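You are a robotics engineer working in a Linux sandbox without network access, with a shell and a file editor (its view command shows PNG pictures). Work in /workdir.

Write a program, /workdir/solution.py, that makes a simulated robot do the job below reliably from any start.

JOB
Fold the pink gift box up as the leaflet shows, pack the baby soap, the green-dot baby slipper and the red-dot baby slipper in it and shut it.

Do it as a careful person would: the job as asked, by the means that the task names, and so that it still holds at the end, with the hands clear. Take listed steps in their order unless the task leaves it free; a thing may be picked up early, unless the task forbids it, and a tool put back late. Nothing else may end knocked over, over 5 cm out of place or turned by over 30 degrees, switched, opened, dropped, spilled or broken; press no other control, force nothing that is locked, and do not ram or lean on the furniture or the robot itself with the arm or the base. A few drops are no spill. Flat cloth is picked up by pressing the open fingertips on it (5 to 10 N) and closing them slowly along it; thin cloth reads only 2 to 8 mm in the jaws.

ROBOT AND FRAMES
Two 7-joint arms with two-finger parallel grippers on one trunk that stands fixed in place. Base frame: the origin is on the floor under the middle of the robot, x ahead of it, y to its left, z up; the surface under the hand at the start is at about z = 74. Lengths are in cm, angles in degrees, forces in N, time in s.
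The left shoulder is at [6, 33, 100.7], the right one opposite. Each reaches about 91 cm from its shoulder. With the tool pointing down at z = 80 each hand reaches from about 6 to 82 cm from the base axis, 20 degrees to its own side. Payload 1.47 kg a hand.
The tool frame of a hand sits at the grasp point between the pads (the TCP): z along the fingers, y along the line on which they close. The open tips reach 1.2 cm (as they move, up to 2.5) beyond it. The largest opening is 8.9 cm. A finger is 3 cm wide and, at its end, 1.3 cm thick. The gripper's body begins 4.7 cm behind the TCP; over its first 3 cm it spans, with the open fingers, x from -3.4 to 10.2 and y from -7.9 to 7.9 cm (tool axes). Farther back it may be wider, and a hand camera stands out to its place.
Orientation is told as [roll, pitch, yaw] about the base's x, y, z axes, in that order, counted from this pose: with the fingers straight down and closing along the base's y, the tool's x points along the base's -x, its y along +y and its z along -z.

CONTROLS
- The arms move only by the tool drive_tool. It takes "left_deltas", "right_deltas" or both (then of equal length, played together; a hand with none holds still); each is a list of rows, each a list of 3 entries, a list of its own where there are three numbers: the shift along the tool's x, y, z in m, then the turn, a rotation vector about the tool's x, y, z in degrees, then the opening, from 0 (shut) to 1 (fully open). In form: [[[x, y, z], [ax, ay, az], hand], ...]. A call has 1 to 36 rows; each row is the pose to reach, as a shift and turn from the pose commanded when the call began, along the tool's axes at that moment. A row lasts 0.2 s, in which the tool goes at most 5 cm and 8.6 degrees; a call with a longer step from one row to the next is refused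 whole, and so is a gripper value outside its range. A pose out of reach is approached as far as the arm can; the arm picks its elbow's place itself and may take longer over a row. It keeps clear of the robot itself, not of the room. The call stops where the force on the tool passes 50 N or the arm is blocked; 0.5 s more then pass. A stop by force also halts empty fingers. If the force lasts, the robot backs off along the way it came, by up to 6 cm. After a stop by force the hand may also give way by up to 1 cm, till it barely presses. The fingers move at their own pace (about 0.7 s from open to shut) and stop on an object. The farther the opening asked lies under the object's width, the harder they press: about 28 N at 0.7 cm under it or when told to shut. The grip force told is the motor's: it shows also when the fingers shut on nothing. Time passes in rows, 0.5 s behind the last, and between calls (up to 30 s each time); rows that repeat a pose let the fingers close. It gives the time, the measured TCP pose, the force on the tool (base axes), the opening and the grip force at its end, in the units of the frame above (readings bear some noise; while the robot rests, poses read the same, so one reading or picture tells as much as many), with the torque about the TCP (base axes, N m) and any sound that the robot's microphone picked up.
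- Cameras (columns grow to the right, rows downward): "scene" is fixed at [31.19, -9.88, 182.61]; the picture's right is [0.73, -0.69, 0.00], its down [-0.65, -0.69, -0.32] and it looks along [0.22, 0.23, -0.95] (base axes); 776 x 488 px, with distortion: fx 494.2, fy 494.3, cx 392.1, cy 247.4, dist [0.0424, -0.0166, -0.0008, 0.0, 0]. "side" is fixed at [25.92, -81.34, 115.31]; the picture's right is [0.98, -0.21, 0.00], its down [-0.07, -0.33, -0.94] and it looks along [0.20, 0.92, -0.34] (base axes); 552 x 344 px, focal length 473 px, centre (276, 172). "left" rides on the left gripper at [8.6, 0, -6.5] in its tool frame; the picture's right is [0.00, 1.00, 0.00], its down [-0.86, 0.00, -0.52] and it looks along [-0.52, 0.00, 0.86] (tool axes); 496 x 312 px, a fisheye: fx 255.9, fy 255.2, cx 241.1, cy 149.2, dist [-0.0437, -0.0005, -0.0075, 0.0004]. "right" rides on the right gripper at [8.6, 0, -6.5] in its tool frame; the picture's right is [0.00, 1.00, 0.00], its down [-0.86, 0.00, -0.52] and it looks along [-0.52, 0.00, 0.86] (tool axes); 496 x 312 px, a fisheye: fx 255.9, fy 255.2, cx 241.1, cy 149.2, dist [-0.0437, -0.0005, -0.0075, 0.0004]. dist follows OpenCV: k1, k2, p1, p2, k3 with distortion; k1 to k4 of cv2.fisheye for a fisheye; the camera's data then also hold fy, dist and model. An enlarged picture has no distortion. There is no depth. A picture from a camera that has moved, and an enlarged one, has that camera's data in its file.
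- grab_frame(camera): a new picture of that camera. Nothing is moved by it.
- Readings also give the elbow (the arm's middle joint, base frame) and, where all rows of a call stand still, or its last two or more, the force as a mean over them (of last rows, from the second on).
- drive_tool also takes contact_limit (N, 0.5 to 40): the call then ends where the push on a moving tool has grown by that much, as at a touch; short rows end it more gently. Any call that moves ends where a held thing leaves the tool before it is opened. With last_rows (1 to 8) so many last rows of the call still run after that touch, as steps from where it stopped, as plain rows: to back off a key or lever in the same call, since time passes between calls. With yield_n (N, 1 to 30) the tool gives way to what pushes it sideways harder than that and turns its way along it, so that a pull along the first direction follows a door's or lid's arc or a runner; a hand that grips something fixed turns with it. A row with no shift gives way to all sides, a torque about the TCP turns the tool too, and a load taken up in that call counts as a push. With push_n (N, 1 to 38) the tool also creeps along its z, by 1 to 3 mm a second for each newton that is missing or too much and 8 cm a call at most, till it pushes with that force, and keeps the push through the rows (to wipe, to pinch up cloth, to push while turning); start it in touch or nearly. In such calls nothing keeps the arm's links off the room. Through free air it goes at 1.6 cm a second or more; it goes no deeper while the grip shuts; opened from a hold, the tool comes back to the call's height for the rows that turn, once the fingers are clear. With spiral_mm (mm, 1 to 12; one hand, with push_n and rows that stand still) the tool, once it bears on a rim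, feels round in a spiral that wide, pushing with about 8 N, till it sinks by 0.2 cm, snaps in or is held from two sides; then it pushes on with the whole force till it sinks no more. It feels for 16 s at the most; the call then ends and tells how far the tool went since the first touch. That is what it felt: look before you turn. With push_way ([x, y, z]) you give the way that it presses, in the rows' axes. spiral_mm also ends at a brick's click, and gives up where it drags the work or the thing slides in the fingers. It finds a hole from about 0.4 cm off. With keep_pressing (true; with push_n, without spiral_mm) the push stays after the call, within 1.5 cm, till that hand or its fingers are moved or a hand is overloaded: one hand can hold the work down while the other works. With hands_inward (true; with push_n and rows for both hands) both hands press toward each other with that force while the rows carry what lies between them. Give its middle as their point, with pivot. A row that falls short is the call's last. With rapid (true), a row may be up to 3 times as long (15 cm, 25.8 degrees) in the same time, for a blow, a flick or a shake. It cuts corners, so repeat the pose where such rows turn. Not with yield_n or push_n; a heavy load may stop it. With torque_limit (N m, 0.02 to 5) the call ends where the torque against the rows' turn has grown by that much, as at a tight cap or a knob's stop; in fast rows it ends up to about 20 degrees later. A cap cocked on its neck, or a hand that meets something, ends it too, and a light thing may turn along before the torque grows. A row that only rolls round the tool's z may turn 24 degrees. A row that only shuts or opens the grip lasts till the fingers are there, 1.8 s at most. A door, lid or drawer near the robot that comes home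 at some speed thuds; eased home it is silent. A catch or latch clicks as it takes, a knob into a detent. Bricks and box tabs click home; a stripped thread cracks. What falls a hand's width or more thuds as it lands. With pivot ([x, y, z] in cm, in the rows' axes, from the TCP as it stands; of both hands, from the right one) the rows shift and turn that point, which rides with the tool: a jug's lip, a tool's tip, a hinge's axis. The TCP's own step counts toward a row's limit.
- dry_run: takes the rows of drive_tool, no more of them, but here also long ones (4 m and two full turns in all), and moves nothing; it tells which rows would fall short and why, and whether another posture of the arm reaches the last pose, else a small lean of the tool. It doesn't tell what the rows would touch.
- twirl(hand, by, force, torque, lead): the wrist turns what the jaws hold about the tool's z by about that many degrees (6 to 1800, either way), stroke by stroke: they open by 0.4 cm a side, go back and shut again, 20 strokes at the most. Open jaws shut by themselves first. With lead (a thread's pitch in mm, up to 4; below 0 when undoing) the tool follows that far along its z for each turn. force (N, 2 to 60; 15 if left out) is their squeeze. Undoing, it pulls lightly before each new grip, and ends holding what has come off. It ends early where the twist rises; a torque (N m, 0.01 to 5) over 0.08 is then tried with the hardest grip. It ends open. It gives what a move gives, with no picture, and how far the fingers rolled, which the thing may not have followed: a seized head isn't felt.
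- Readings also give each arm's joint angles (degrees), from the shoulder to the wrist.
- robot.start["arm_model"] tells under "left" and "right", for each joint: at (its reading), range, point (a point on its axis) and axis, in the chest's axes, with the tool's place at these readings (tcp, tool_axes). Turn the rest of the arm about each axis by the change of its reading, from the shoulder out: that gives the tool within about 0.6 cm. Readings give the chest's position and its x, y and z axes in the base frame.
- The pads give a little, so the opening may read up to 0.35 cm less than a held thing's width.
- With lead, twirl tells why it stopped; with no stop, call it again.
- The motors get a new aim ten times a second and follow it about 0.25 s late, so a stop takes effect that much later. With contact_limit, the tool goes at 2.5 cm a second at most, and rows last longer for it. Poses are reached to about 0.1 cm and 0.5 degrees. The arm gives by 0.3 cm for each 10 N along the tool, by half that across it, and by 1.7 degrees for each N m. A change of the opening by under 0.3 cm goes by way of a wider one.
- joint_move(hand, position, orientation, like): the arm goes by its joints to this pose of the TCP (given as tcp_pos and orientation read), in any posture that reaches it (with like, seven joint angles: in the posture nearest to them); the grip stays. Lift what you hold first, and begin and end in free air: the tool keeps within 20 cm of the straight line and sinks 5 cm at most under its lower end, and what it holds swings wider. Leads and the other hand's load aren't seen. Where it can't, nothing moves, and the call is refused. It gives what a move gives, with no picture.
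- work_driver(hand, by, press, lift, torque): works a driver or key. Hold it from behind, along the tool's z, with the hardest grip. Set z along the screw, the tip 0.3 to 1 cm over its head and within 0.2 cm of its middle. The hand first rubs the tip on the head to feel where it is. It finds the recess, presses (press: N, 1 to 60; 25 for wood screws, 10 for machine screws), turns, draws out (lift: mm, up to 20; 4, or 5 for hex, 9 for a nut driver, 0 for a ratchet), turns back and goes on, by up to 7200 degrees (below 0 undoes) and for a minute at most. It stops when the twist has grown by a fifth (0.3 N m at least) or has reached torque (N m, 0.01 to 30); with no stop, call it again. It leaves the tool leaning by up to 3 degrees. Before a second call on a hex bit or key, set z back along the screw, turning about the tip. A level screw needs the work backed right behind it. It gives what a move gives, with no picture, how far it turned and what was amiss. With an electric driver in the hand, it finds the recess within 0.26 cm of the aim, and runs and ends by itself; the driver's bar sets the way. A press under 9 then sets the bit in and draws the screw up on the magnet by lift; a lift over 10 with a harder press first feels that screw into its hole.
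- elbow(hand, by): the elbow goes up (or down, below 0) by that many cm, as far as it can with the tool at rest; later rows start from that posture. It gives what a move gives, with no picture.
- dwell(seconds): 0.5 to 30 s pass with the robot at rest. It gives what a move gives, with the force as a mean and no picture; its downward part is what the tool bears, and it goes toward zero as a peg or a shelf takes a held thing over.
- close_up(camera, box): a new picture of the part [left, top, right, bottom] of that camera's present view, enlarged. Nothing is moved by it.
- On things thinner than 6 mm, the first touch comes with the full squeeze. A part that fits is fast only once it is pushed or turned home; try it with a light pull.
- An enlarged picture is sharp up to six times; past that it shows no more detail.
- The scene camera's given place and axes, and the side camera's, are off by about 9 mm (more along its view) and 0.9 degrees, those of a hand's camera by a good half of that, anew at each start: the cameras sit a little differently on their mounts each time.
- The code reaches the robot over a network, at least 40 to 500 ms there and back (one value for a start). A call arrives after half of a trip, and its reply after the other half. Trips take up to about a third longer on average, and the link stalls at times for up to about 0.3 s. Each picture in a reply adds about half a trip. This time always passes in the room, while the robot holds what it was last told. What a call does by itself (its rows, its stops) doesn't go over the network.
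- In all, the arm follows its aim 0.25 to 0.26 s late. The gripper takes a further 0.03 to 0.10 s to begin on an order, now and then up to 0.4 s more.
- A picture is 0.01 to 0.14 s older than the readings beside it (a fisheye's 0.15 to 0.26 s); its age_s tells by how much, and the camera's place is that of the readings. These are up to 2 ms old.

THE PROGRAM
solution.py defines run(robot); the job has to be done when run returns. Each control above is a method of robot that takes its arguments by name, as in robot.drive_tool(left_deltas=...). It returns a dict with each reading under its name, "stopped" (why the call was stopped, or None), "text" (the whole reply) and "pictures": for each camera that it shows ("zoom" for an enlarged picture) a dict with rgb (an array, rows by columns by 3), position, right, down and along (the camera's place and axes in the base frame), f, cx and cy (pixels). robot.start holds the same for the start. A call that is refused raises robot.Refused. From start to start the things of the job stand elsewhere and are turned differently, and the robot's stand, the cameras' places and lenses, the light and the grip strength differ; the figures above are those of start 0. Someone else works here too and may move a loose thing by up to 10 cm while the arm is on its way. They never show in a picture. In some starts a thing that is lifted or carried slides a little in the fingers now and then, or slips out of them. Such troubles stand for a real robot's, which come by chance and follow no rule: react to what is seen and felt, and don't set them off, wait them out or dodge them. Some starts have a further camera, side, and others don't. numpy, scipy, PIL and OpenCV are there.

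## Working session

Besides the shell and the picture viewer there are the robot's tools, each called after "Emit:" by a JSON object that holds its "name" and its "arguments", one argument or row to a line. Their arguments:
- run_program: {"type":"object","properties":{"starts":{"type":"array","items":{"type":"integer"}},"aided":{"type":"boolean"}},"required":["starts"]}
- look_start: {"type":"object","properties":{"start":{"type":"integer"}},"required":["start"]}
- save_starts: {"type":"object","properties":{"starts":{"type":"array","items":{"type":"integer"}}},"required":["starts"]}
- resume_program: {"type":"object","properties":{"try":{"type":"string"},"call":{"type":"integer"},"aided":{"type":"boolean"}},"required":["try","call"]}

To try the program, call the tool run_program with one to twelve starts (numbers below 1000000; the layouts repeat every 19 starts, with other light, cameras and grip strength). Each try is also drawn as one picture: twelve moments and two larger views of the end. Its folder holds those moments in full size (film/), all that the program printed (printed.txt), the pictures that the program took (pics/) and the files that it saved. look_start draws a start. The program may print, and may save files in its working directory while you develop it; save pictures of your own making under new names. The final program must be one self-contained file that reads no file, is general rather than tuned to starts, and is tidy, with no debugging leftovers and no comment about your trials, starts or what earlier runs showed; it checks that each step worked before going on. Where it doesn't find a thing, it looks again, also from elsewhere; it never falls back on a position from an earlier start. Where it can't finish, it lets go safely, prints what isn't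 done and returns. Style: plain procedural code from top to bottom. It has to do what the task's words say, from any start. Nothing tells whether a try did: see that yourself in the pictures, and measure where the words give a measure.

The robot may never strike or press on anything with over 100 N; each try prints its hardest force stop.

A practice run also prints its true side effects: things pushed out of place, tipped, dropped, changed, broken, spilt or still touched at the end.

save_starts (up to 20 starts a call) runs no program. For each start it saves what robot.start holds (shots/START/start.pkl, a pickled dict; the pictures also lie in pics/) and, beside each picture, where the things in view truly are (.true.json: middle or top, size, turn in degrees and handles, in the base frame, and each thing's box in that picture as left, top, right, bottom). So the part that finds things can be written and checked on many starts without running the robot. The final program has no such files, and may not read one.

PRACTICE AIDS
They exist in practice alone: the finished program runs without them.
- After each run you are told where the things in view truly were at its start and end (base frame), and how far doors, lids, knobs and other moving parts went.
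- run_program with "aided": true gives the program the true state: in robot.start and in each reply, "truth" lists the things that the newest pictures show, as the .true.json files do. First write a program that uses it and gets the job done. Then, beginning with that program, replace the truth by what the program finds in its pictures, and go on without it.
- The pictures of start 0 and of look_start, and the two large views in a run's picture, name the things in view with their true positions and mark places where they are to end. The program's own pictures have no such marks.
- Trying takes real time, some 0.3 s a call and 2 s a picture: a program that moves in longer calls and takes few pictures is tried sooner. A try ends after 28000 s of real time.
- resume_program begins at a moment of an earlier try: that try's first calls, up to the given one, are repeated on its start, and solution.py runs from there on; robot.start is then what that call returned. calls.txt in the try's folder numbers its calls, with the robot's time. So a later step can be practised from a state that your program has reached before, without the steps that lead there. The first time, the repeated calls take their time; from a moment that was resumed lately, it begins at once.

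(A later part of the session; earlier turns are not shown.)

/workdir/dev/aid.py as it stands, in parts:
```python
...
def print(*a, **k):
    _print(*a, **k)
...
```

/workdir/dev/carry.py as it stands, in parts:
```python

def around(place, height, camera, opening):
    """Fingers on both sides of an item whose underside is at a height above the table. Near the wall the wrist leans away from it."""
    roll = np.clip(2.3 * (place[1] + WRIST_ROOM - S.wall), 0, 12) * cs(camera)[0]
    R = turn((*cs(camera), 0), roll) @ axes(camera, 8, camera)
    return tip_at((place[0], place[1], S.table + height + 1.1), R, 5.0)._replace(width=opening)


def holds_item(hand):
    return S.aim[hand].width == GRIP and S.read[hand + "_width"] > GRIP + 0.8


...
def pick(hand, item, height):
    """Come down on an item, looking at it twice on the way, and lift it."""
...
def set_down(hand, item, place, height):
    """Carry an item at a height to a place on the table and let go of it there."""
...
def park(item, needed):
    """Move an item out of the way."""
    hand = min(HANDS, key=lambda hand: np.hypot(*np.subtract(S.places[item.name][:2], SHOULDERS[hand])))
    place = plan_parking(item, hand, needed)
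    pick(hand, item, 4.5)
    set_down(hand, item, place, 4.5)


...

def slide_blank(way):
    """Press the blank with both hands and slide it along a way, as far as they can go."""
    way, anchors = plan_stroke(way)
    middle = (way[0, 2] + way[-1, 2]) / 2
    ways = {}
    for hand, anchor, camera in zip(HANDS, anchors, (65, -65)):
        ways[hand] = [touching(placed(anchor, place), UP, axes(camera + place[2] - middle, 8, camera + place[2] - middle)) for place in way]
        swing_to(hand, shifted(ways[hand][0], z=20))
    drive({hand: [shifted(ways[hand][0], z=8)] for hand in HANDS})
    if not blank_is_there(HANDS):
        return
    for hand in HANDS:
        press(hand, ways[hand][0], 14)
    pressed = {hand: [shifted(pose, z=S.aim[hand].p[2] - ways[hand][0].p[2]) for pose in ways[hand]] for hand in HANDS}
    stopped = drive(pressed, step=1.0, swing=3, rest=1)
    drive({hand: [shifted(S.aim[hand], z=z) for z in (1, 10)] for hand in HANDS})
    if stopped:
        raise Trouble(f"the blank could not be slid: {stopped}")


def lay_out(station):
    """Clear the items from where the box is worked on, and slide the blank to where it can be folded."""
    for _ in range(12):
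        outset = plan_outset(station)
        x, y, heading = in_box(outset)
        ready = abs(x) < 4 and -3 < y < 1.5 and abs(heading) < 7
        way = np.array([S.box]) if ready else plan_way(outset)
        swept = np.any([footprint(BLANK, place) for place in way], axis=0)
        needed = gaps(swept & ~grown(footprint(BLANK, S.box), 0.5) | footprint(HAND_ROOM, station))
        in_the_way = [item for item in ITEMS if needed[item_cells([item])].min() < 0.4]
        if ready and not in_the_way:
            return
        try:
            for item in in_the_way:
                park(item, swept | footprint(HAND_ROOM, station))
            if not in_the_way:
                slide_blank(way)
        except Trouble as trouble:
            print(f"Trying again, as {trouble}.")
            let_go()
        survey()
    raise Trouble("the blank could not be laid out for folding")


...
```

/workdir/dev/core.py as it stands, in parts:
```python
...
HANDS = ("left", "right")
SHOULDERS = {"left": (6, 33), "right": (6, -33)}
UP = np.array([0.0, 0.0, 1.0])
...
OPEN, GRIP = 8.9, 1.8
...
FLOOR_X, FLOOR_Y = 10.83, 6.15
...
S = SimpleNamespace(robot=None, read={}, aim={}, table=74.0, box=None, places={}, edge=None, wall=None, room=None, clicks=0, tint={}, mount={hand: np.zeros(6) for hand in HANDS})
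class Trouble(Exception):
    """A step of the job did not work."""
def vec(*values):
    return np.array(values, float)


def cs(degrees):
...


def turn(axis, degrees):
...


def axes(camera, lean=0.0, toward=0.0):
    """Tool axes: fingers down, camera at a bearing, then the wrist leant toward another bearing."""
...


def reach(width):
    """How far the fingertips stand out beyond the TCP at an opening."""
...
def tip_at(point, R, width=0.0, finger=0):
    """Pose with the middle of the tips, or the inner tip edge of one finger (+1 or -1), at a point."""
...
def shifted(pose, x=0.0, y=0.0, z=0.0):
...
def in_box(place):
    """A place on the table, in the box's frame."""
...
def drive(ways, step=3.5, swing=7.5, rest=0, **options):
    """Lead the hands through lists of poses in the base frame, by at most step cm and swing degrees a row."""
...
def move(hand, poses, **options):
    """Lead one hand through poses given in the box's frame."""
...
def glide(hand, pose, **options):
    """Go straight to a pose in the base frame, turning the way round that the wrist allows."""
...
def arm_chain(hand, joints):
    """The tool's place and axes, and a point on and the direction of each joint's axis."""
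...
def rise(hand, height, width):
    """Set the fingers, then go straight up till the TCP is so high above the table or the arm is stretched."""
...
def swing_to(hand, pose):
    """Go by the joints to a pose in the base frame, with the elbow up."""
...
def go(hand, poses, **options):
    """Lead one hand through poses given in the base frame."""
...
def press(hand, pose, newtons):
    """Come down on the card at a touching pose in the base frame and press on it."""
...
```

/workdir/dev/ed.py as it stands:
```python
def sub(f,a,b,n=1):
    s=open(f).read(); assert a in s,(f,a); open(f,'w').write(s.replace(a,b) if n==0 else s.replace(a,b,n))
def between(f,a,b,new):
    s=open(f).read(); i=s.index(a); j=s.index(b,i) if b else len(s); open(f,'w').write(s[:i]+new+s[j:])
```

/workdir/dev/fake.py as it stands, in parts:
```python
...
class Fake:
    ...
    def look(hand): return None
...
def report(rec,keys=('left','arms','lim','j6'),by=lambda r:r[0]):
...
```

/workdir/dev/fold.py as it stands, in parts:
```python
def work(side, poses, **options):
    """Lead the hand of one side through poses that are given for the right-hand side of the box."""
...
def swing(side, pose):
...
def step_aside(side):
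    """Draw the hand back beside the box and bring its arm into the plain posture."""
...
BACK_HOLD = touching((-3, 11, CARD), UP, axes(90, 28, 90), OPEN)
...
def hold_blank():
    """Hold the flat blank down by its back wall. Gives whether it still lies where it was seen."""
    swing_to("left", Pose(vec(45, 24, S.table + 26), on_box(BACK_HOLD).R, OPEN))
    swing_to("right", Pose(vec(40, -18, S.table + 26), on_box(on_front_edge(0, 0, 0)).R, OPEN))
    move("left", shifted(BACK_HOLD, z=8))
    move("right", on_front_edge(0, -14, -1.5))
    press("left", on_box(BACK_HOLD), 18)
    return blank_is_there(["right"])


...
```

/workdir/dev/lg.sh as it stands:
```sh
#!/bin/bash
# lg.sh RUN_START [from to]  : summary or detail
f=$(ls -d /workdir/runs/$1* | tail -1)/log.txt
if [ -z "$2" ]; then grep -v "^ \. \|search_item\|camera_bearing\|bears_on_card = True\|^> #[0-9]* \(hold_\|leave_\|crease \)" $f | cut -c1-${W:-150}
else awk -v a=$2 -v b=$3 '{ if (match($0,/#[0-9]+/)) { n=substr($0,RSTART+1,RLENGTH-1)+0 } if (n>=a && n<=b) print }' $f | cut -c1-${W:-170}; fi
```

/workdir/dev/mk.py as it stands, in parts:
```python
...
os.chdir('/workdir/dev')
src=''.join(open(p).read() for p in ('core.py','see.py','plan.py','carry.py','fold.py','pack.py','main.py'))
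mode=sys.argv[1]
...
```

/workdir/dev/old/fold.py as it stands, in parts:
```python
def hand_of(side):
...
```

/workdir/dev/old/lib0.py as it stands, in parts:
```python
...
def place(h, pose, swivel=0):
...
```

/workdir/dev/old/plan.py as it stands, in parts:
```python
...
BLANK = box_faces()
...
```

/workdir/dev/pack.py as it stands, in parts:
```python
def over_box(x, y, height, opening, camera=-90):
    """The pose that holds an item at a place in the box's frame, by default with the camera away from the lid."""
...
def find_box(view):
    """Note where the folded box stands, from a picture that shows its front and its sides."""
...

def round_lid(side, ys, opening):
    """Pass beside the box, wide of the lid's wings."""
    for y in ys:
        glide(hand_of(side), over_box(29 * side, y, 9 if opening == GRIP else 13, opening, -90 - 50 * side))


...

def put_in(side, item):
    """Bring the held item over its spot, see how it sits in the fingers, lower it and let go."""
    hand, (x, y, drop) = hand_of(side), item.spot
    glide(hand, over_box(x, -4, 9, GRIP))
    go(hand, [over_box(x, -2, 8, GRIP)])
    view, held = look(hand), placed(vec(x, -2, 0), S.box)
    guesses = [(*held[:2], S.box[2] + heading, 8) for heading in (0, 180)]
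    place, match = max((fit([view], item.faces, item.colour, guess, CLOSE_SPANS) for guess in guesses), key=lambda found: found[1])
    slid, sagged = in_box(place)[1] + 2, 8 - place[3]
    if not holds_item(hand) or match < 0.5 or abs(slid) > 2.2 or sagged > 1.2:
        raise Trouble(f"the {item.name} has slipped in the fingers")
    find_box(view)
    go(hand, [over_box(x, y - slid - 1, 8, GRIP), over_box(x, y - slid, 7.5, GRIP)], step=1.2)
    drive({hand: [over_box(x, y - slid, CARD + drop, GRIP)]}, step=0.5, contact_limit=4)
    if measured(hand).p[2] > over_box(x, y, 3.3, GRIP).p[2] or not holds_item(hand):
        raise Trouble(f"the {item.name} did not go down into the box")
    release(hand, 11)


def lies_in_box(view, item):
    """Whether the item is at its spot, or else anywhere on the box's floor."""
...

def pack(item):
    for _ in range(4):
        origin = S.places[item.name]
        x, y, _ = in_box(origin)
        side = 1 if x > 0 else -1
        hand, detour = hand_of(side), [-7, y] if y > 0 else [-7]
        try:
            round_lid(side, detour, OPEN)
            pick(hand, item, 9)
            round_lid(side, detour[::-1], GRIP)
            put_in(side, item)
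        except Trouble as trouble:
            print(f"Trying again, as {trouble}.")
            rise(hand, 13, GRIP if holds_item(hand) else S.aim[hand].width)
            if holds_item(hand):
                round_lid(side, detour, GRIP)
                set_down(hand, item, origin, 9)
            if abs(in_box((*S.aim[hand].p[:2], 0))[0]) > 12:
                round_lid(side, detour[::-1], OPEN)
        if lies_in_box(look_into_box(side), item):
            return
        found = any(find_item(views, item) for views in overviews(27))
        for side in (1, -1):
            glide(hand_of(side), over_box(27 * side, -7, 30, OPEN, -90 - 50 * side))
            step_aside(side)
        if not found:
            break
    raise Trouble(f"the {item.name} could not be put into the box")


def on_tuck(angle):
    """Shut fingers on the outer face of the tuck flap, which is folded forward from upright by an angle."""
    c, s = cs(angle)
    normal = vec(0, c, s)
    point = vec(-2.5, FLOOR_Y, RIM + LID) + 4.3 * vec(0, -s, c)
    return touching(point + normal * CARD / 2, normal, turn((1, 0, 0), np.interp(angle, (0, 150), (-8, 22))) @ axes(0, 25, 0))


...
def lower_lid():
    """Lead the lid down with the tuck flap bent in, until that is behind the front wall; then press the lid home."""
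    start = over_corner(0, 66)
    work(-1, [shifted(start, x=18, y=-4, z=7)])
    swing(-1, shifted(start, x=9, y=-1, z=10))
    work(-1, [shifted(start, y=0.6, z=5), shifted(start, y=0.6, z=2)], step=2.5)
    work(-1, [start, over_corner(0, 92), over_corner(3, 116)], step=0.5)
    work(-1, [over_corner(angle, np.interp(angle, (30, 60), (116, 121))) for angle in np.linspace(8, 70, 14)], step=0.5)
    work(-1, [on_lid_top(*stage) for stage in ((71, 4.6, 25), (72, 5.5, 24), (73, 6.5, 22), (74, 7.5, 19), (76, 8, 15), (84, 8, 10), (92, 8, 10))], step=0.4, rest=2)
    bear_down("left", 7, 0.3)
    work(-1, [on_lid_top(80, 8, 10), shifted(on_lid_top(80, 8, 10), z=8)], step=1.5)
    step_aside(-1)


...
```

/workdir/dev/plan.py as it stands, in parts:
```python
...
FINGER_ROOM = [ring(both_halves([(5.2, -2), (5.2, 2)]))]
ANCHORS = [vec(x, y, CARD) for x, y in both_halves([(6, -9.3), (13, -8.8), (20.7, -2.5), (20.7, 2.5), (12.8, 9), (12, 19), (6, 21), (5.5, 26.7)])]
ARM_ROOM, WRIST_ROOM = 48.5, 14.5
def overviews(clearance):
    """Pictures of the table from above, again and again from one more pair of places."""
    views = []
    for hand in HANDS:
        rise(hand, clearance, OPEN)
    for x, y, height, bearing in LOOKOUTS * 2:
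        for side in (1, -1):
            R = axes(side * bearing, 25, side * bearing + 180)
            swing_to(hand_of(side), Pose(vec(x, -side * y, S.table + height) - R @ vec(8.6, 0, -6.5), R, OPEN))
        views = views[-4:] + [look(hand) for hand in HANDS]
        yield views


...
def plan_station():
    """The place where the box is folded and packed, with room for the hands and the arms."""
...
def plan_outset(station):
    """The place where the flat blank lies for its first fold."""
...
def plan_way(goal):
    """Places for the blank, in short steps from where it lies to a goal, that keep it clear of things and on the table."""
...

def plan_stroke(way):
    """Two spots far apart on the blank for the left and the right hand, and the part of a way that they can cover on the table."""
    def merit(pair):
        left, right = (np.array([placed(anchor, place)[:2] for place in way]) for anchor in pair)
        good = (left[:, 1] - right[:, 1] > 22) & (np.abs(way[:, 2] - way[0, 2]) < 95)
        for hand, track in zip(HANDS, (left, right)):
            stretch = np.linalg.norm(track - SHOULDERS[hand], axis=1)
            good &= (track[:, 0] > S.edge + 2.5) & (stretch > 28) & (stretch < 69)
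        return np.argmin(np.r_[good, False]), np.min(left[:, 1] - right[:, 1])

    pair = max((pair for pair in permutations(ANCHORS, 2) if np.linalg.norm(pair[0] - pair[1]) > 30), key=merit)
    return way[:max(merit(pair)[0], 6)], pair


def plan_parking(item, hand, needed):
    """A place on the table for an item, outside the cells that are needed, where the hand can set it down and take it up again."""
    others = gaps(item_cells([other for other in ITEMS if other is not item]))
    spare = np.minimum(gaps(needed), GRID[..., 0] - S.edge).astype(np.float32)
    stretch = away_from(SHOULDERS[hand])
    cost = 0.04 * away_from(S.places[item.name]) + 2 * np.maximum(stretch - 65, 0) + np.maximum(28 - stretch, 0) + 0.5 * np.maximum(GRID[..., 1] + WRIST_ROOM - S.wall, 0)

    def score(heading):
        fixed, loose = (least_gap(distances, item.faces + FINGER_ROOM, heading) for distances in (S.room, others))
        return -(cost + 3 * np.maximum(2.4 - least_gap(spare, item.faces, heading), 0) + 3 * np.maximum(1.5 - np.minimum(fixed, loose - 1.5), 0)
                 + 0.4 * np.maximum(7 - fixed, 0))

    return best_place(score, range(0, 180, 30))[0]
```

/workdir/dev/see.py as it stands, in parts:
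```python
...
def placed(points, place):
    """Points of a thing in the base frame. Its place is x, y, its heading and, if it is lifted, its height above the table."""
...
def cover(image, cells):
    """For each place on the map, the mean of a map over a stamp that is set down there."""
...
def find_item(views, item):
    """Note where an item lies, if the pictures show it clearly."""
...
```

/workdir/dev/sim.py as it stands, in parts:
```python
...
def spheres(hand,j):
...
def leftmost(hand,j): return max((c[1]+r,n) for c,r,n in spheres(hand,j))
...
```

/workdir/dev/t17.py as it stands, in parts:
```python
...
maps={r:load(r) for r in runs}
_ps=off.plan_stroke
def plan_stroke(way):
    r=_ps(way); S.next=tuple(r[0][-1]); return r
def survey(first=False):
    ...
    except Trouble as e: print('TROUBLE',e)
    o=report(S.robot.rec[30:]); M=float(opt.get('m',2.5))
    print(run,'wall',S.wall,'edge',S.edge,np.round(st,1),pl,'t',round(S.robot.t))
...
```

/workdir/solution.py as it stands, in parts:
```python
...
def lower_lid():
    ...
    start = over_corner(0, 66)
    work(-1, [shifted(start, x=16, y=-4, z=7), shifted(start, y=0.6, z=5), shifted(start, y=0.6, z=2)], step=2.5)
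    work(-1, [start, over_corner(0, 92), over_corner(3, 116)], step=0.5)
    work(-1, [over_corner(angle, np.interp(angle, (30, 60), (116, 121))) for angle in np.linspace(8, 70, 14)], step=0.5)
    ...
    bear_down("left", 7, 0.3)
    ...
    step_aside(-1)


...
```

```bash
cd /workdir/dev; cat >> t17.py <<'E'
    if 'tag' in opt:
        last=None
        for i,r in enumerate(S.robot.rec):
            if any(r[0].startswith(t) for t in opt['tag'].split(',')):
                h=r[2][0]; j=r[3][h]; big=last is not None and last[0]==h and np.abs(j-last[1]).max()>14 and '*' not in r[0]
                if big or i+1==len(S.robot.rec) or S.robot.rec[i+1][1]!=r[1]: print('      ',r[1],r[0][:22],h[0],j.round().astype(int),f"{S.wall-leftmost('left',r[3]['left'])[0]:.1f}",'FAST' if big else '')
                last=(h,j)
E
python3 t17.py 071_start112 tag=raise_side,roll_side | awk '!s[$2 $4 $5 $6 $7 $8]++' | cut -c1-90 > /tmp/a.txt &  python3 t17.py 071_start96 "tag=lower_lid,swing_to<swing<lower" | cut -c1-90; wait; cat /tmp/a.txt
```

```text
071_start96 wall 49.0 edge 20.0 [ 47.   -0.5 -90. ] {'bab': [54, 32, 60], 'gre': [26, 22, 
     roll_side | fast 25
     glide<round_lid<pack | wall 0.1 elbow
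     swing_to<pick<pack* | wall 0.2 elbow
     glide<round_lid<look_into_box | wall 1.8 elbow
     step_aside<look_into_box<pack | wall 2.3 elbow
     lower_lid | lim 2 l7
     step_aside<lower_lid | wall 1.5 elbow
     swing_to<step_aside<lower_lid* | wall 1.7 elbow
       289 lower_lid l [  9   2   7 103   3  87 106] 5.4 
       290 swing_to<swing<lower_l l [ 24  15   0  82   5  94 114] 9.2 
       291 lower_lid l [ 29  27   3  78   5  86 121] 13.6 
       292 lower_lid l [ 30  25   3  90   5  74 121] 13.5 
       293 lower_lid l [ 44   7  -1 137 -45  24 172] 11.3 
       294 lower_lid l [ 39  11   5 134 -17  28 147] 12.6 
       295 lower_lid l [ 38   0   6 130 -10  44 141] 9.3 
071_start112 wall 59.0 edge 20.0 [ 47.    9.5 -90. ] {'bab': [47, 49, 165], 'gre': [56, 41
     crease<fold_ears | fast 26
     raise_side | fast 38
     roll_side | fast 43
     pick<pack | wall 2.1 neck0
       118 raise_side r [ 60   0 -27 152  81   2 -44] 16.3 FAST
       118 raise_side r [ 59   6 -27 147 103   5 -65] 16.3 FAST
       118 raise_side r [ 59  12 -27 145 116   8 -77] 16.3 
       119 raise_side l [  0   0  22 149  34  28  82] 16.0 
       120 raise_side r [ 60  14 -27 143 118   8 -77] 16.0 
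       121 raise_side l [  2   2  23 148  19  27  98] 16.3 
       122 raise_side r [ 61  -1 -24 154  36  -1   5] 16.3 FAST
       122 raise_side r [ 58  -1 -23 155  19  -1  19] 16.3 FAST
       122 raise_side r [ 51   2 -12 142 -25  14  64] 16.3 
       123 raise_side r [ 51  -1 -18 154   4   0  33] 16.3 FAST
       123 raise_side r [ 63  -1 -24 153  42  -1  -1] 16.3 FAST
       123 raise_side r [ 57  -7 -26 158  30   1   4] 16.3 FAST
       123 raise_side r [ 36 -19 -11 157   9  15  20] 16.3 
       135 raise_side l [-18   5  14 153  87  17 -84] 11.9 
       136 raise_side r [ 25  16  18 132  18  23 116] 11.9 
       137 raise_side l [-16   5  15 152  90  16 -85] 12.6 
       138 raise_side l [-16   2  15 154  86  16 -79] 13.1 
       139 raise_side l [-16 -18  41 159  46  15 -15] 18.9 
       140 raise_side l [-21 -26  14 156  46  37 -39] 13.9 
       152 roll_side r [ 60   0 -22 151  72   0 -31] 13.0 FAST
       153 roll_side r [ 59  -1 -24 155  19  -1  19] 13.0 FAST
       153 roll_side r [ 53  -2 -21 154  -3   1  37] 13.0 FAST
       153 roll_side r [ 49   1 -15 147 -26   9  60] 13.0 
       154 roll_side r [ 59  17 -19 135 -32  11  73] 13.0 
       155 roll_side r [ 62  20 -19 131 -33  17  76] 13.0 
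       156 roll_side r [ 62  19 -21 134 -35  14  76] 13.0 
       159 roll_side r [ 61   9 -18 134 -30  25  70] 13.0 
       161 roll_side r [ 56   1 -21 139 -17  29  48] 13.0 FAST
       161 roll_side r [ 51   4 -25 131   2  46  24] 13.0 
       173 roll_side l [-23 -10  23 158  70  21 -60] 15.0 
       174 roll_side l [-21 -15  40 159  54  13 -29] 18.4 
       175 roll_side l [-28   0  50 159  14  -4  10] 15.9 FAST
       175 roll_side l [-10   2  23 158 -29  -3  44] 14.7 FAST
       175 roll_side l [ 20   3  -8 155 -51  -1  64] 15.2 FAST
       176 roll_side l [ 25   6 -10 151 -65   5  79] 16.4 
       177 roll_side l [ 24   6 -13 151 -71   3  82] 15.9 
       179 roll_side l [ 24   7 -13 151 -73   3  84] 16.1 
       180 roll_side l [ 25  -9  -8 156 -34  14  49] 13.4 
       182 roll_side l [ 34  -5 -33 140  -4  44   4] 12.1 
```

```bash
cd /workdir/dev; ./lg.sh 071_start98 321 345 | cut -c1-130; ./lg.sh 071_start97 40 60 | cut -c1-200
```

```text
 . #321 drive t=784 R[21.98 -2. 16.97] F[-0. -0.1 0.1] w0.0 j[17 -7 4 133 19 51 69]
> #321 pack baby 
 . #322 drive t=791 L[-28.8 -7.08 15.11] F[-0.6 -0.2 -0.2] w8.86 j[ 9 -25 -15 153 -16 47 -124]
 . #323 drive t=794 L[-28.73 26.21 15.06] F[0.7 0.3 0. ] w8.86 j[ 6 40 -12 72 2 63 -134]
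> #323 pick left baby  9
 #323 camera_bearing left = 12.09
 . #324 joint t=798 L[-20.77 26.23 15.1 ] F[-0.8 0.3 -0.7] w8.86 j[2 67 -2 22 3 98 14]
 #326 search_item baby = (73.00 30.50 100) 0.72
 #326 fit soap = (72.83 30.19 102.24) 0.78
 #326 camera_bearing left = 12.24
 . #327 joint t=802 L[-20.7 25.94 15.09] F[-0.1 -0.5 0.5] w8.86 j[2 62 -1 32 3 94 13]
 . #328 drive t=803 L[-20.56 26.01 6.46] F[0.1 -0.2 0.6] w8.86 j[2 61 -1 47 3 80 13]
 #330 fit soap = (72.93 30.22 101.70) 0.93
 . #331 drive t=806 L[-20.68 26.08 5.12] F[0.2 0.5 -0.2] w7.35 j[2 62 -1 47 3 79 13]
 . #332 drive t=809 L[-20.69 25.93 1.66] F[-0.6 0. 0.2] w7.41 j[2 63 -1 50 3 75 13]
 . #333 drive t=811 L[-20.7 25.84 1.15] F[0.1 -0. 0.2] w5.02 j[2 63 -1 50 3 75 12]
 . #334 drive t=813 L[-20.78 25.91 9.89] F[0.2 -0.2 -1.3] w5.02 j[2 60 -1 41 3 87 13]
 . #335 drive t=818 L[-28.91 26.27 10.1 ] F[0.3 -0. -0.6] w5.02 j[-15 43 18 76 -22 59 -122]
 . #336 drive t=821 L[-29.02 -7.03 9.94] F[0.7 -0.7 -0.8] w5.02 j[-26 -20 21 157 3 36 -138]
> #336 put_in -1 baby 
 . #337 drive t=824 L[0.1 -3.84 10.13] F[0.3 -0.2 -1.8] w5.02 j[ -6 -2 40 139 -6 36 -141]
 . #338 drive t=825 L[-0.01 -1.85 9.14] F[-0.4 0.3 -0.3] w5.02 j[ -7 3 39 136 -11 35 -139]
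 #340 fit soap = (45.69 9.77 -89.92 7.46) 0.84
 #340 fit soap = (45.69 9.77 90.08 7.46) 0.84
 #340 fit pink = (47.09 9.25 -90.82) 0.59
 . #341 drive t=828 L[-0. -0.3 8.62] F[-0.1 -0.6 -0.2] w5.02 j[ -6 7 38 133 -15 35 -138]
 . #342 drive t=832 L[0.09 -0.35 1.48] F[0.1 -0.7 -0.6] w5.02 j[ -1 19 31 134 -31 26 -125]
 . #343 drive t=835 L[0.04 -0.44 8.74] F[0. -0.7 0.4] w6.04 j[ -7 7 39 133 -15 35 -138]
> #343 look_into_box -1
 . #344 drive t=836 L[-0.06 -5.2 18.07] F[-0.2 0.3 -0.3] w8.9 j[ -5 -13 39 136 5 48 -150]
 #43 fit pink = (50.91 5.74 -93.93) 0.99
 #43 search_item baby = (64.00 40.00 60) 0.69
 #43 fit soap = (64.25 40.70 60.34) 0.59
 #43 search_item green = (51.00 41.50 -10) 0.73
 #43 fit cream = (51.10 41.63 -11.28) 1.00
 #43 search_item red-d = (59.00 -24.50 -90) 0.68
 #43 fit cream = (58.97 -24.93 -82.42) 1.00
 #43 plan_outset = (48.50 5.50 -90)
> #43 hold_blank
 . #44 joint t=97 L[-17.8 -7.73 24.89] F[0.7 0. 0.3] w8.88 j[10 9 1 100 3 99 7]
 . #45 joint t=101 R[24.39 -9.23 24.78] F[-0.1 -1.3 0.2] w8.84 j[24 -22 1 134 -1 66 119]
 . #46 drive t=104 L[-3.49 9.19 9.36] F[0.1 0.5 0.5] w8.88 j[20 73 5 22 4 112 19]
  !! #46 left hand out of reach, approached as far as the arm can row 8 (row 8: the arm is stretched; short by 0.9 cm and 0.0 degrees)
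PRINT Stopped, as the left hand was stopped: row 8 (row 8: the arm is stretched; short by 0.9 cm and 0.0 degrees). Not done: fold the box; pack the baby soap; pack the gr
 . #47 drive t=106 L[-3.63 9. 10.44] F[0.2 0. -0.1] w8.88 j[20 74 6 17 3 116 19]
  !! #47 left hand out of reach, approached as far as the arm can row 4 (row 4: the arm is stretched; short by 1.2 cm and 0.0 degrees)
 . #48 drive t=108 R[24.4 -9.2 24.77] F[-0.1 0.1 -0. ] w8.84 j[24 -22 1 134 -1 66 119]
```

```bash
cd /workdir/dev; ./lg.sh 071_start108 302 400 | grep -v "^ \. " | cut -c1-200; ./lg.sh 071_start112 34 50 | cut -c1-170; ./lg.sh 071_start112 262 268 | cut -c1-170
```

```text
 #303 fit pink = (47.18 -0.74 -90.64) 0.69
 #303 colour_share cream = 0.81
 #303 lies_in_box green = True
#304 pack t=715 box[-0. -0.2 0.1] -0/0 back=88 front=86 Lbear=90 Lfear=90 Linner=90 Louter=90 Ltop=90 lid=2 Rbear=90 Rfear=90 Rinner=92 Router=90 Rtop=87
> #304 pack red-d
> #306 pick right red-d 9
 #306 camera_bearing right = 30.43
 #309 search_item red-d = (71.00 -30.50 120) 0.89
 #309 fit cream = (70.90 -30.34 120.20) 1.00
 #309 camera_bearing right = 30.20
 #313 fit cream = (70.90 -30.34 120.20) 0.00
PRINT Trying again, as the red-dot baby slipper is not under the hand.
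> #316 look_into_box 1
 #323 fit pink = (47.14 -0.61 -90.67) 0.70
 #323 colour_share cream = 0.02
 #323 search_item red-d = (44.00 8.00 -10) 0.15
 #323 fit cream = (45.06 8.00 2.56) 0.36
 #323 lies_in_box red-d = False
 #331 search_item red-d = (64.50 -29.50 120) 0.65
 #331 fit cream = (64.35 -29.73 119.77) 1.00
> #341 pick right red-d 9
 #341 camera_bearing right = 29.77
 #344 search_item red-d = (64.50 -30.00 120) 0.81
 #344 fit cream = (64.62 -29.77 119.37) 1.00
 #344 camera_bearing right = 29.37
 #348 fit cream = (64.70 -29.72 119.23) 1.00
  !! #352 stopped stopped in row 5 (right hand): the held thing left the tool; the commanded pose is now the measured one
PRINT Trying again, as the right hand was stopped: stopped in row 5 (right hand): the held thing left the tool; the commanded pose is now the measured one.
> #355 look_into_box 1
 #362 fit pink = (47.12 -0.57 -90.64) 0.71
 #362 colour_share cream = 0.03
 #362 search_item red-d = (44.00 8.00 -10) 0.15
 #362 fit cream = (45.17 8.02 2.74) 0.34
 #362 lies_in_box red-d = False
 #370 search_item red-d = (64.00 -31.50 120) 0.53
 #370 fit cream = (63.99 -31.49 131.38) 1.00
> #380 pick right red-d 9
 #380 camera_bearing right = 41.38
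 #383 search_item red-d = (64.00 -31.50 130) 0.83
 #383 fit cream = (64.22 -31.50 131.18) 1.00
 #383 camera_bearing right = 41.18
 #387 fit cream = (64.26 -31.46 131.17) 1.00
> #393 put_in 1 red-d
 #397 fit cream = (45.01 -6.03 -93.82 7.88) 0.93
 #397 fit cream = (44.59 -5.61 93.82 8.80) 0.65
 #397 fit pink = (47.14 -0.48 -90.70) 0.77
> #400 look_into_box 1
 . #34 drive t=62 L[-40.88 13.76 10.04] F[0.6 1. -0.6] w5.79 j[ 6 12 -17 123 14 40 129]
> #34 park red-d
 #34 plan_parking red-d right = (69.50 -21.00 120)
> #34 pick right red-d 4.50
 #34 camera_bearing right = 143.05
 . #35 joint t=64 R[24.89 16.22 15.16] F[0.6 0.3 -1. ] w8.91 j[ 19 -19 0 149 -9 46 -118]
 #37 search_item red-d = (41.00 -23.00 60) 0.89
 #37 fit cream = (40.74 -22.92 53.53) 0.89
 #37 camera_bearing right = 143.53
 . #38 joint t=67 R[24.78 15.86 15.17] F[0.4 0.3 -0.3] w8.91 j[ 19 -20 1 149 -9 46 -118]
 . #39 drive t=68 R[24.9 15.74 6.53] F[-0.5 0.1 -0.3] w8.91 j[ 18 -7 1 155 -13 29 -114]
 #41 fit cream = (40.70 -22.90 54.34) 0.99
 . #42 drive t=70 R[24.91 15.8 5.11] F[-0.4 0.3 -0.1] w7.41 j[ 17 -6 1 155 -14 27 -114]
 . #43 drive t=73 R[24.78 15.71 1.64] F[1.3 -0.6 0.1] w7.41 j[ 16 1 1 156 -19 20 -109]
 . #44 drive t=76 R[24.82 15.77 1.07] F[-0. -0.1 0.1] w4.76 j[ 16 1 1 156 -19 20 -109]
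 . #45 drive t=77 R[24.84 15.89 5.61] F[-0.5 -0. -0.7] w4.76 j[ 18 -8 1 155 -13 29 -114]
 #45 camera_bearing right = 30
 . #46 drive t=80 R[18.02 35.23 5.37] F[-0.3 0. 0.5] w1.75 j[18 32 -4 98 -5 56 -47]
  !! #46 stopped stopped in row 13 (right hand): the held thing left the tool; the commanded pose is now the measured one
PRINT Trying again, as the right hand was stopped: stopped in row 13 (right hand): the held thing left the tool; the commanded pose is now the measured one.
 . #47 drive t=82 L[-40.87 13.72 13.19] F[0.1 -0.7 0. ] w6.82 j[ 6 9 -18 122 12 44 131]
 . #48 drive t=84 R[18.01 35.16 12.51] F[-0.2 0.6 0.3] w2.72 j[17 26 -4 94 -5 65 -48]
> #48 survey
 . #49 drive t=86 L[-40.81 13.57 28.9 ] F[-0.2 -0.2 1.1] w8.87 j[ 7 1 -18 106 6 68 136]
 . #50 drive t=89 R[18.06 35.11 28.68] F[0. 0. -0.5] w8.88 j[17 22 -3 75 -5 88 -50]
 . #262 drive t=535 R[5.41 -6.1 3.42] F[-0.9 1.3 0. ] w0.29 j[30 18 14 127 6 28 129]
 . #263 drive t=537 R[5.42 -6.1 3.39] F[1. 0.3 4. ] w0.29 j[30 19 14 127 6 28 129]
 . #264 drive t=538 L[-20.75 -0.3 2.29] F[0. 0.5 0.4] w8.9 j[ 4 11 -4 141 31 32 62]
  !! #264 stopped stopped in row 3 (left hand): the held thing left the tool; the commanded pose is now the measured one
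 . #265 drive t=540 L[-20.62 -4.07 11.46] F[0. 0. 0.8] w8.9 j[ 3 -9 -6 145 19 46 74]
 . #266 drive t=541 L[-22.35 -2.08 17.97] F[-0.1 0.6 0.1] w8.9 j[ 1 -12 -7 136 16 59 76]
 . #267 joint t=542 L[-22.32 -2.01 18.17] F[0.2 -0.4 0.2] w8.9 j[-6 -12 -1 136 18 59 44]
 . #268 drive t=544 L[-21.98 -2.01 16.94] F[0. -0. -0.2] w0.02 j[-6 -12 -1 136 18 59 44]
> #268 fold_ears -1
> #268 crease -1 ear 4
```

```bash
cd /workdir/dev; python3 - <<'E'
from ed import *
sub('pack.py','''    work(-1, [shifted(start, x=18, y=-4, z=7)])
    swing(-1, shifted(start, x=9, y=-1, z=10))
    work(-1, [shifted(start, y=0.6, z=5), shifted(start, y=0.6, z=2)], step=2.5)
''','''    work(-1, [shifted(start, x=16, y=-4, z=7), shifted(start, y=0.6, z=5), shifted(start, y=0.6, z=2)], step=2.5)
''')
between('carry.py','def around(','def holds_item','''def nearest_hand(place):
    return min(HANDS, key=lambda hand: np.hypot(*np.subtract(place[:2], SHOULDERS[hand])))


def around(place, height, camera, opening):
    """Fingers on both sides of an item whose underside is at a height. The wrist leans away from the wall and, far out, toward the shoulder."""
    x, y = np.subtract(place[:2], SHOULDERS[nearest_hand(place)])
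    roll = np.clip(2.3 * (place[1] + WRIST_ROOM - S.wall), 0, 12) * cs(camera)[0]
    R = turn((y, -x, 0), np.clip(2 * (np.hypot(x, y) - 63), 0, 12)) @ turn((*cs(camera), 0), roll) @ axes(camera, 8, camera)
    return tip_at((place[0], place[1], S.table + height + 1.1), R, 5.0)._replace(width=opening)


''')
sub('carry.py','''    hand = min(HANDS, key=lambda hand: np.hypot(*np.subtract(S.places[item.name][:2], SHOULDERS[hand])))
''','''    hand = nearest_hand(S.places[item.name])
''')
between('carry.py','    for hand in HANDS:\n        press(hand, ways[hand][0], 14)','def lay_out','''    drive({hand: [shifted(ways[hand][0], z=z) for z in (1, 0.1)] for hand in HANDS}, step=1.5)
    stopped = drive({hand: ways[hand][:1] * 6 + ways[hand] for hand in HANDS}, step=0.7, swing=2.5, push_n=11)
    drive({hand: [shifted(S.aim[hand], z=z) for z in (1, 10)] for hand in HANDS})
    if stopped:
        raise Trouble(f"the blank could not be slid: {stopped}")


''')
sub('carry.py','''        ready = abs(x) < 4 and -3 < y < 1.5 and abs(heading) < 7
''','''        ready = abs(x) < 4 and -3 < y < 1.5 and abs(heading) < 7 and S.box[0] < 49.8
''')
sub('carry.py','''                slide_blank(way)
''','''                slide_blank(np.r_[way, way[-1:] + np.clip(0.3 * (way[-1] - way[0]), (-1.8, -1.8, -4), (1, 1.8, 4))])
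''')
sub('carry.py','''        way = np.array([S.box]) if ready else plan_way(outset)
''','''        way = np.array([S.box]) if ready else plan_way(outset)
''')
sub('fold.py','move("left", shifted(BACK_HOLD, z=8))','move("left", [shifted(BACK_HOLD, y=-5, z=9), shifted(BACK_HOLD, z=3)])')
between('plan.py','def plan_stroke','def plan_parking','''def plan_stroke(way):
    """Two spots far apart on the blank for the left and the right hand, and the part of a way that they can cover.

    The fingers have to stay over the table and within reach, and on the card even though it lags behind them.
    """
    outlines = [placed(BLANK[0], way[int(0.75 * i)])[:, :2].astype(np.float32) for i in range(len(way))]
    tracks = [np.array([placed(anchor, place)[:2] for place in way]) for anchor in ANCHORS]
    on_card = [np.array([cv2.pointPolygonTest(outline, tuple(point), True) > 0.8 for outline, point in zip(outlines, track)]) for track in tracks]

    def merit(pair):
        left, right = (tracks[i] for i in pair)
        good = (left[:, 1] - right[:, 1] > 22) & (np.abs(way[:, 2] - way[0, 2]) < 100) & on_card[pair[0]] & on_card[pair[1]]
        for hand, track in zip(HANDS, (left, right)):
            stretch = np.linalg.norm(track - SHOULDERS[hand], axis=1)
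            good &= (track[:, 0] > S.edge + 2.5) & (stretch > 28) & (stretch < 67)
        return np.argmin(np.r_[good, False]), np.min(left[:, 1] - right[:, 1])

    pair = max((pair for pair in permutations(range(len(ANCHORS)), 2) if np.linalg.norm(ANCHORS[pair[0]] - ANCHORS[pair[1]]) > 25), key=merit)
    return way[:max(merit(pair)[0], 6)], [ANCHORS[i] for i in pair]


''')
sub('carry.py','swing_to(hand, shifted(ways[hand][0], z=20))','swing_to(hand, shifted(ways[hand][0], z=14))')
between('pack.py','def round_lid','def put_in','''def beside_box(side, y, opening):
    """A pose beside the box, wide of the lid's wings."""
    return over_box(29 * side, max(y, -4), 9 if opening == GRIP else 13, opening, -90 - 50 * side)


def look_into_box(side):
    """Take a picture from over the box with the empty hand, and note where the box stands."""
    hand = hand_of(side)
    glide(hand, over_box(0, -5, 16, OPEN))
    view = look(hand)
    step_aside(side)
    find_box(view)
    return view


''')
between('pack.py','def pack(','def on_tuck','''def pack(item):
    for _ in range(5):
        origin = S.places[item.name]
        x, y, _ = in_box(origin)
        side = 1 if x > 0 else -1
        hand = hand_of(side)
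        try:
            if y > 0:
                swing_to(hand, beside_box(side, y, OPEN))
            pick(hand, item, 9)
            glide(hand, beside_box(side, y, GRIP))
            go(hand, [beside_box(side, -4, GRIP)])
            put_in(side, item)
        except Trouble as trouble:
            print(f"Trying again, as {trouble}.")
            rise(hand, 13, GRIP if holds_item(hand) else S.aim[hand].width)
            if holds_item(hand):
                glide(hand, beside_box(side, -4, GRIP))
                go(hand, [beside_box(side, y, GRIP)])
                set_down(hand, item, origin, 9)
            x, y, _ = in_box((*S.aim[hand].p[:2], 0))
            if abs(x) > 12 or y > FLOOR_Y:
                glide(hand, beside_box(side, y, OPEN))
                swing_to(hand, beside_box(side, -4, OPEN))
        if lies_in_box(look_into_box(side), item):
            return
        found = any(find_item(views, item) for views in overviews(27))
        for side in (1, -1):
            swing(side, tip_at((25, -2, 31), axes(30, 15, 0)))
            step_aside(side)
        if not found:
            break
    raise Trouble(f"the {item.name} could not be put into the box")


''')
# stand-in: clearance of the upright lid
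sub('t17.py',"        if bad:","        if k in lid and lid[k][0]<2.0: bad.append(f'lid {lid[k][0]:.1f} {lid[k][1]}')\n        if bad:")
sub('t17.py',"    o=report(","""    lid={}
    for r in S.robot.rec:
        if 'pack' in r[0] or 'look_into' in r[0] or 'put_in' in r[0]:
            for h in r[2]:
                p,R=arm_chain(h,r[3][h])[:2]
                for c,rad,nm in spheres(h,r[3][h])+[(p+R@vec(0,sg*4.5,0),1.6,'tip') for sg in (1,-1)]:
                    q=turn(UP,-r[5][2])@(c-vec(*r[5][:2],74))
                    d=min(np.linalg.norm([max(abs(q[0])-a,0),q[1]-6.15,max(q[2]-b,0)]) for a,b in ((14.9,17.5),(9.25,23.7)))-rad
                    lid[r[0]]=min(lid.get(r[0],(99,'')),(d,h[0]+nm))
    o=report(""")
sub('t17.py',"    r=_ps(way); S.next=tuple(r[0][-1]); return r","""    r=_ps(way); w=r[0]; S.next=tuple(w[0]+0.8*(w[-1]-w[0])); print('     stroke',len(w),'/',len(way),w[0].round(),w[-1].round(),[a[:2].tolist() for a in r[1]]); return r""")
E
python3 t17.py 071_start96 071_start97 071_start98 > /tmp/a.txt & python3 t17.py 071_start103 071_start112 071_start102; wait; cat /tmp/a.txt
```

```text
     stroke 19 / 37 [  48.   -5. -174.] [  44.   -3. -129.] [[6.0, -9.3], [12.0, 19.0]]
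     stroke 30 / 30 [  45.   -3. -138.] [ 39.  -0. -86.] [[-12.8, 9.0], [12.0, 19.0]]
071_start103 wall 49.5 edge 25.0 [ 47.   0. -90.] {'bab': [62, 30, 60], 'gre': [49, 33, -63], 'red': [32, -34, -94]} t 799
     roll_side | fast 26
     swing_to<pick<pack* | wall 2.5 neck0
     step_aside<look_into_box<pack | lim 5 l7
     glide<look_into_box | lid -0.5 rcam
     lower_lid | lim 1 l7
     stroke 24 / 24 [  32.    5. -106.] [ 39.   6. -86.] [[-20.7, 2.5], [12.0, 19.0]]
071_start112 wall 59.0 edge 20.0 [ 47.    9.5 -90. ] {'bab': [47, 49, 165], 'gre': [56, 41, 60], 'red': [70, -21, 120]} t 778
     crease<fold_ears | fast 26
     raise_side | fast 38
     roll_side | fast 43
     pick<pack | wall 2.1 neck0
     step_aside<look_into_box<pack | lim -15 l7
     swing_to<step_aside<look_into_box* | lim 6 l7
     glide<look_into_box | lid -0.5 rcam
     stroke 22 / 22 [ 40.  -3. -80.] [ 40.   6. -93.] [[-6.0, 21.0], [20.7, 2.5]]
071_start102 wall 54.0 edge 25.0 [ 47.    4.5 -90. ] {'bab': [58, 36, 60], 'gre': [44, 38, 90], 'red': [26, -25, 16]} t 762
     crease<fold_ears | fast 23
     raise_side | fast 28
     roll_side | fast 34
     pick<pack | lim 3 r4
     step_aside<look_into_box<pack | lim -1 l7
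     glide<look_into_box | lid -0.5 rcam
     lower_lid | lim 4 l7
     stroke 21 / 39 [46. -9.  5.] [ 40.  -8. -50.] [[-12.0, 19.0], [-6.0, -9.3]]
     stroke 31 / 31 [ 42.  -8. -39.] [ 39.  -2. -94.] [[-12.0, 19.0], [12.8, 9.0]]
071_start96 wall 49.0 edge 20.0 [ 47.   -0.5 -90. ] {'bab': [54, 32, 60], 'gre': [26, 22, 124], 'red': [70, -30, 120]} t 822
     roll_side | fast 25
     step_aside<look_into_box<pack | lim 4 r7
     glide<look_into_box | lid -0.5 rcam
     lower_lid | lim 0 l7
     stroke 22 / 22 [ 53.   6. -99.] [ 47.   5. -87.] [[-20.7, 2.5], [20.7, 2.5]]
071_start97 wall 54.0 edge 40.0 [ 47.5   5.5 -90. ] {'bab': [64, 41, 61], 'gre': [51, 42, -11], 'red': [59, -25, -82]} t 707
     crease<fold_ears | fast 23
     raise_side | fast 28
     roll_side | fast 31
     step_aside<look_into_box<pack | lim -5 l7
     glide<look_into_box | lid -0.5 rcam
     lower_lid | lim 6 l7
     stroke 6 / 50 [ 52.  -2. 124.] [ 54.   3. 124.] [[6.0, -9.3], [-12.0, 19.0]]
     stroke 12 / 50 [ 53.   2. 124.] [ 62.   7. 134.] [[20.7, 2.5], [-6.0, 21.0]]
     stroke 19 / 48 [ 60.   6. 132.] [ 58.  10. 176.] [[6.0, -9.3], [-6.0, 21.0]]
     stroke 24 / 41 [ 58.   9. 167.] [ 54.   6. 236.] [[-6.0, -9.3], [12.0, 19.0]]
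     stroke 12 / 30 [ 54.   7. 222.] [ 54.   6. 232.] [[6.0, -9.3], [12.0, 19.0]]
     stroke 12 / 29 [ 54.   6. 230.] [ 52.   7. 239.] [[-20.7, 2.5], [20.7, 2.5]]
     stroke 18 / 27 [ 53.   7. 237.] [ 47.   8. 270.] [[-12.8, 9.0], [12.0, 19.0]]
     stroke 22 / 22 [ 48.   8. 263.] [ 42.  10. 272.] [[-20.7, 2.5], [20.7, 2.5]]
071_start98 wall 59.0 edge 35.0 [ 47.    9.5 -90. ] {'bab': [74, 30, 101], 'gre': [56, 41, 60], 'red': [52, -25, 81]} t 1047
     crease<fold_ears | fast 26
     raise_side | fast 38
     roll_side | fast 43
     step_aside<look_into_box<pack | lim -13 l7
     glide<look_into_box | lid -0.5 rcam
```

```bash
cd /workdir/dev; python3 - <<'E'
from ed import *
sub('pack.py','''    view = look(hand)
    step_aside(side)
''','''    view = look(hand)
    glide(hand, beside_box(side, -4, OPEN))
    step_aside(side)
''')
sub('plan.py','int(0.75 * i)','round(0.83 * i)')
sub('plan.py','True) > 0.8 for','True) > 0.5 for')
sub('plan.py','(stretch < 67)','(stretch < 69)')
sub('plan.py','[(6, -9.3), (13, -8.8), (20.7, -2.5), (20.7, 2.5), (12.8, 9), (12, 19), (6, 21), (5.5, 26.7)]','[(6, -9), (13, -8.8), (7, -2), (14, 0), (20.7, -2.5), (20.7, 2.5), (12.8, 9), (12, 19), (6, 15), (6, 21), (5.5, 26.7)]')
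sub('carry.py','for _ in range(12):','for _ in range(16):')
E
cat > t22.py <<'E'
exec(open('t17.py').read().split("_ps=off")[0])
for run in runs:
    S.box,S.places,S.edge,S.wall,S.room,J=maps[run]; S.places={k:(95,-60,0) for k in S.places}; st=plan_station(); out=[]
    for k in range(12):
        o=plan_outset(st); x,y,h=in_box(o)
        if abs(x)<4 and -3<y<1.5 and abs(h)<7 and S.box[0]<49.8: break
        way=plan_way(o); way=np.r_[way, way[-1:] + np.clip(0.3 * (way[-1] - way[0]), (-1.8, -1.8, -4), (1, 1.8, 4))]
        w,pair=plan_stroke(way); S.box=tuple(w[0]+0.85*(w[-1]-w[0])); out.append(f"{len(w)}/{len(way)}>{np.round(S.box).astype(int)}{[tuple(a[:2].round().astype(int).tolist()) for a in pair]}".replace(' ','').replace('),(',' '))
        out[-1]=f"{len(w)}/{len(way)}>{tuple(np.round(S.box).astype(int).tolist())}{[tuple(a[:2].round().astype(int).tolist()) for a in pair]}".replace(' ','')
    print(run[-3:],' '.join(out))
E
python3 t22.py 071_start{95,96,97,98,99,101} > /tmp/a.txt & python3 t22.py 071_start{102,103,107,108,110,112}; wait; cat /tmp/a.txt
```

```text
102 22/22>(40,5,-91)[(-14,0),(21,2)]
103 25/37>(44,-2,-111)[(-14,0),(6,21)] 25/25>(40,-1,-90)[(-21,2),(21,-2)]
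107 26/26>(36,0,-89)[(-12,19),(21,2)]
108 22/22>(41,-1,-89)[(-21,2),(21,-2)]
110 31/31>(42,0,-94)[(-14,0),(12,19)]
112 24/24>(38,6,-89)[(-21,2),(13,9)]
t95 25/37>(48,4,-111)[(-7,-2),(12,19)] 25/25>(41,5,-90)[(-21,2),(21,2)]
t96 27/39>(41,-7,-67)[(-6,27),(14,0)] 25/25>(39,-3,-90)[(-21,-2),(21,2)]
t97 22/22>(48,4,-89)[(-21,2),(21,2)]
t98 26/50>(57,3,190)[(6,-9),(-6,21)] 24/36>(50,7,250)[(-7,-2),(12,19)] 25/25>(43,10,270)[(-21,2),(21,2)]
t99 27/27>(44,-1,-89)[(-13,9),(21,2)]
101 27/27>(42,10,-92)[(-21,2),(21,-2)]
```

```bash
cd /workdir/dev; python3 - <<'E'
from ed import *
sub('carry.py','np.clip(2 * (np.hypot(x, y) - 63), 0, 12)','np.interp(np.hypot(x, y), (18, 25, 63, 69), (-12, 0, 0, 12))')
sub('carry.py','The wrist leans away from the wall and, far out, toward the shoulder.','The wrist leans off the wall, and toward easy reach.')
E
python3 t17.py 071_start102 > /tmp/a.txt & python3 t17.py 071_start96; wait; cat /tmp/a.txt; python3 mk.py dev
```

```text
     stroke 27 / 39 [46. -9.  5.] [ 40.  -6. -80.] [[-5.5, 26.7], [14.0, 0.0]]
     stroke 26 / 26 [ 41.  -7. -63.] [ 39.  -2. -94.] [[-20.7, -2.5], [20.7, 2.5]]
071_start96 wall 49.0 edge 20.0 [ 47.   -0.5 -90. ] {'bab': [54, 32, 60], 'gre': [26, 22, 124], 'red': [70, -30, 120]} t 833
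     roll_side | fast 25
     glide<look_into_box | lid -0.5 rcam
     lower_lid | lim 0 l7
     stroke 22 / 22 [ 40.  -3. -80.] [ 40.   6. -93.] [[-14.0, 0.0], [20.7, 2.5]]
071_start102 wall 54.0 edge 25.0 [ 47.    4.5 -90. ] {'bab': [58, 36, 60], 'gre': [44, 38, 90], 'red': [26, -25, 16]} t 769
     crease<fold_ears | fast 23
     raise_side | fast 28
     roll_side | fast 34
     glide<look_into_box | lid -0.5 rcam
     lower_lid | lim 4 l7
ok 1388
```

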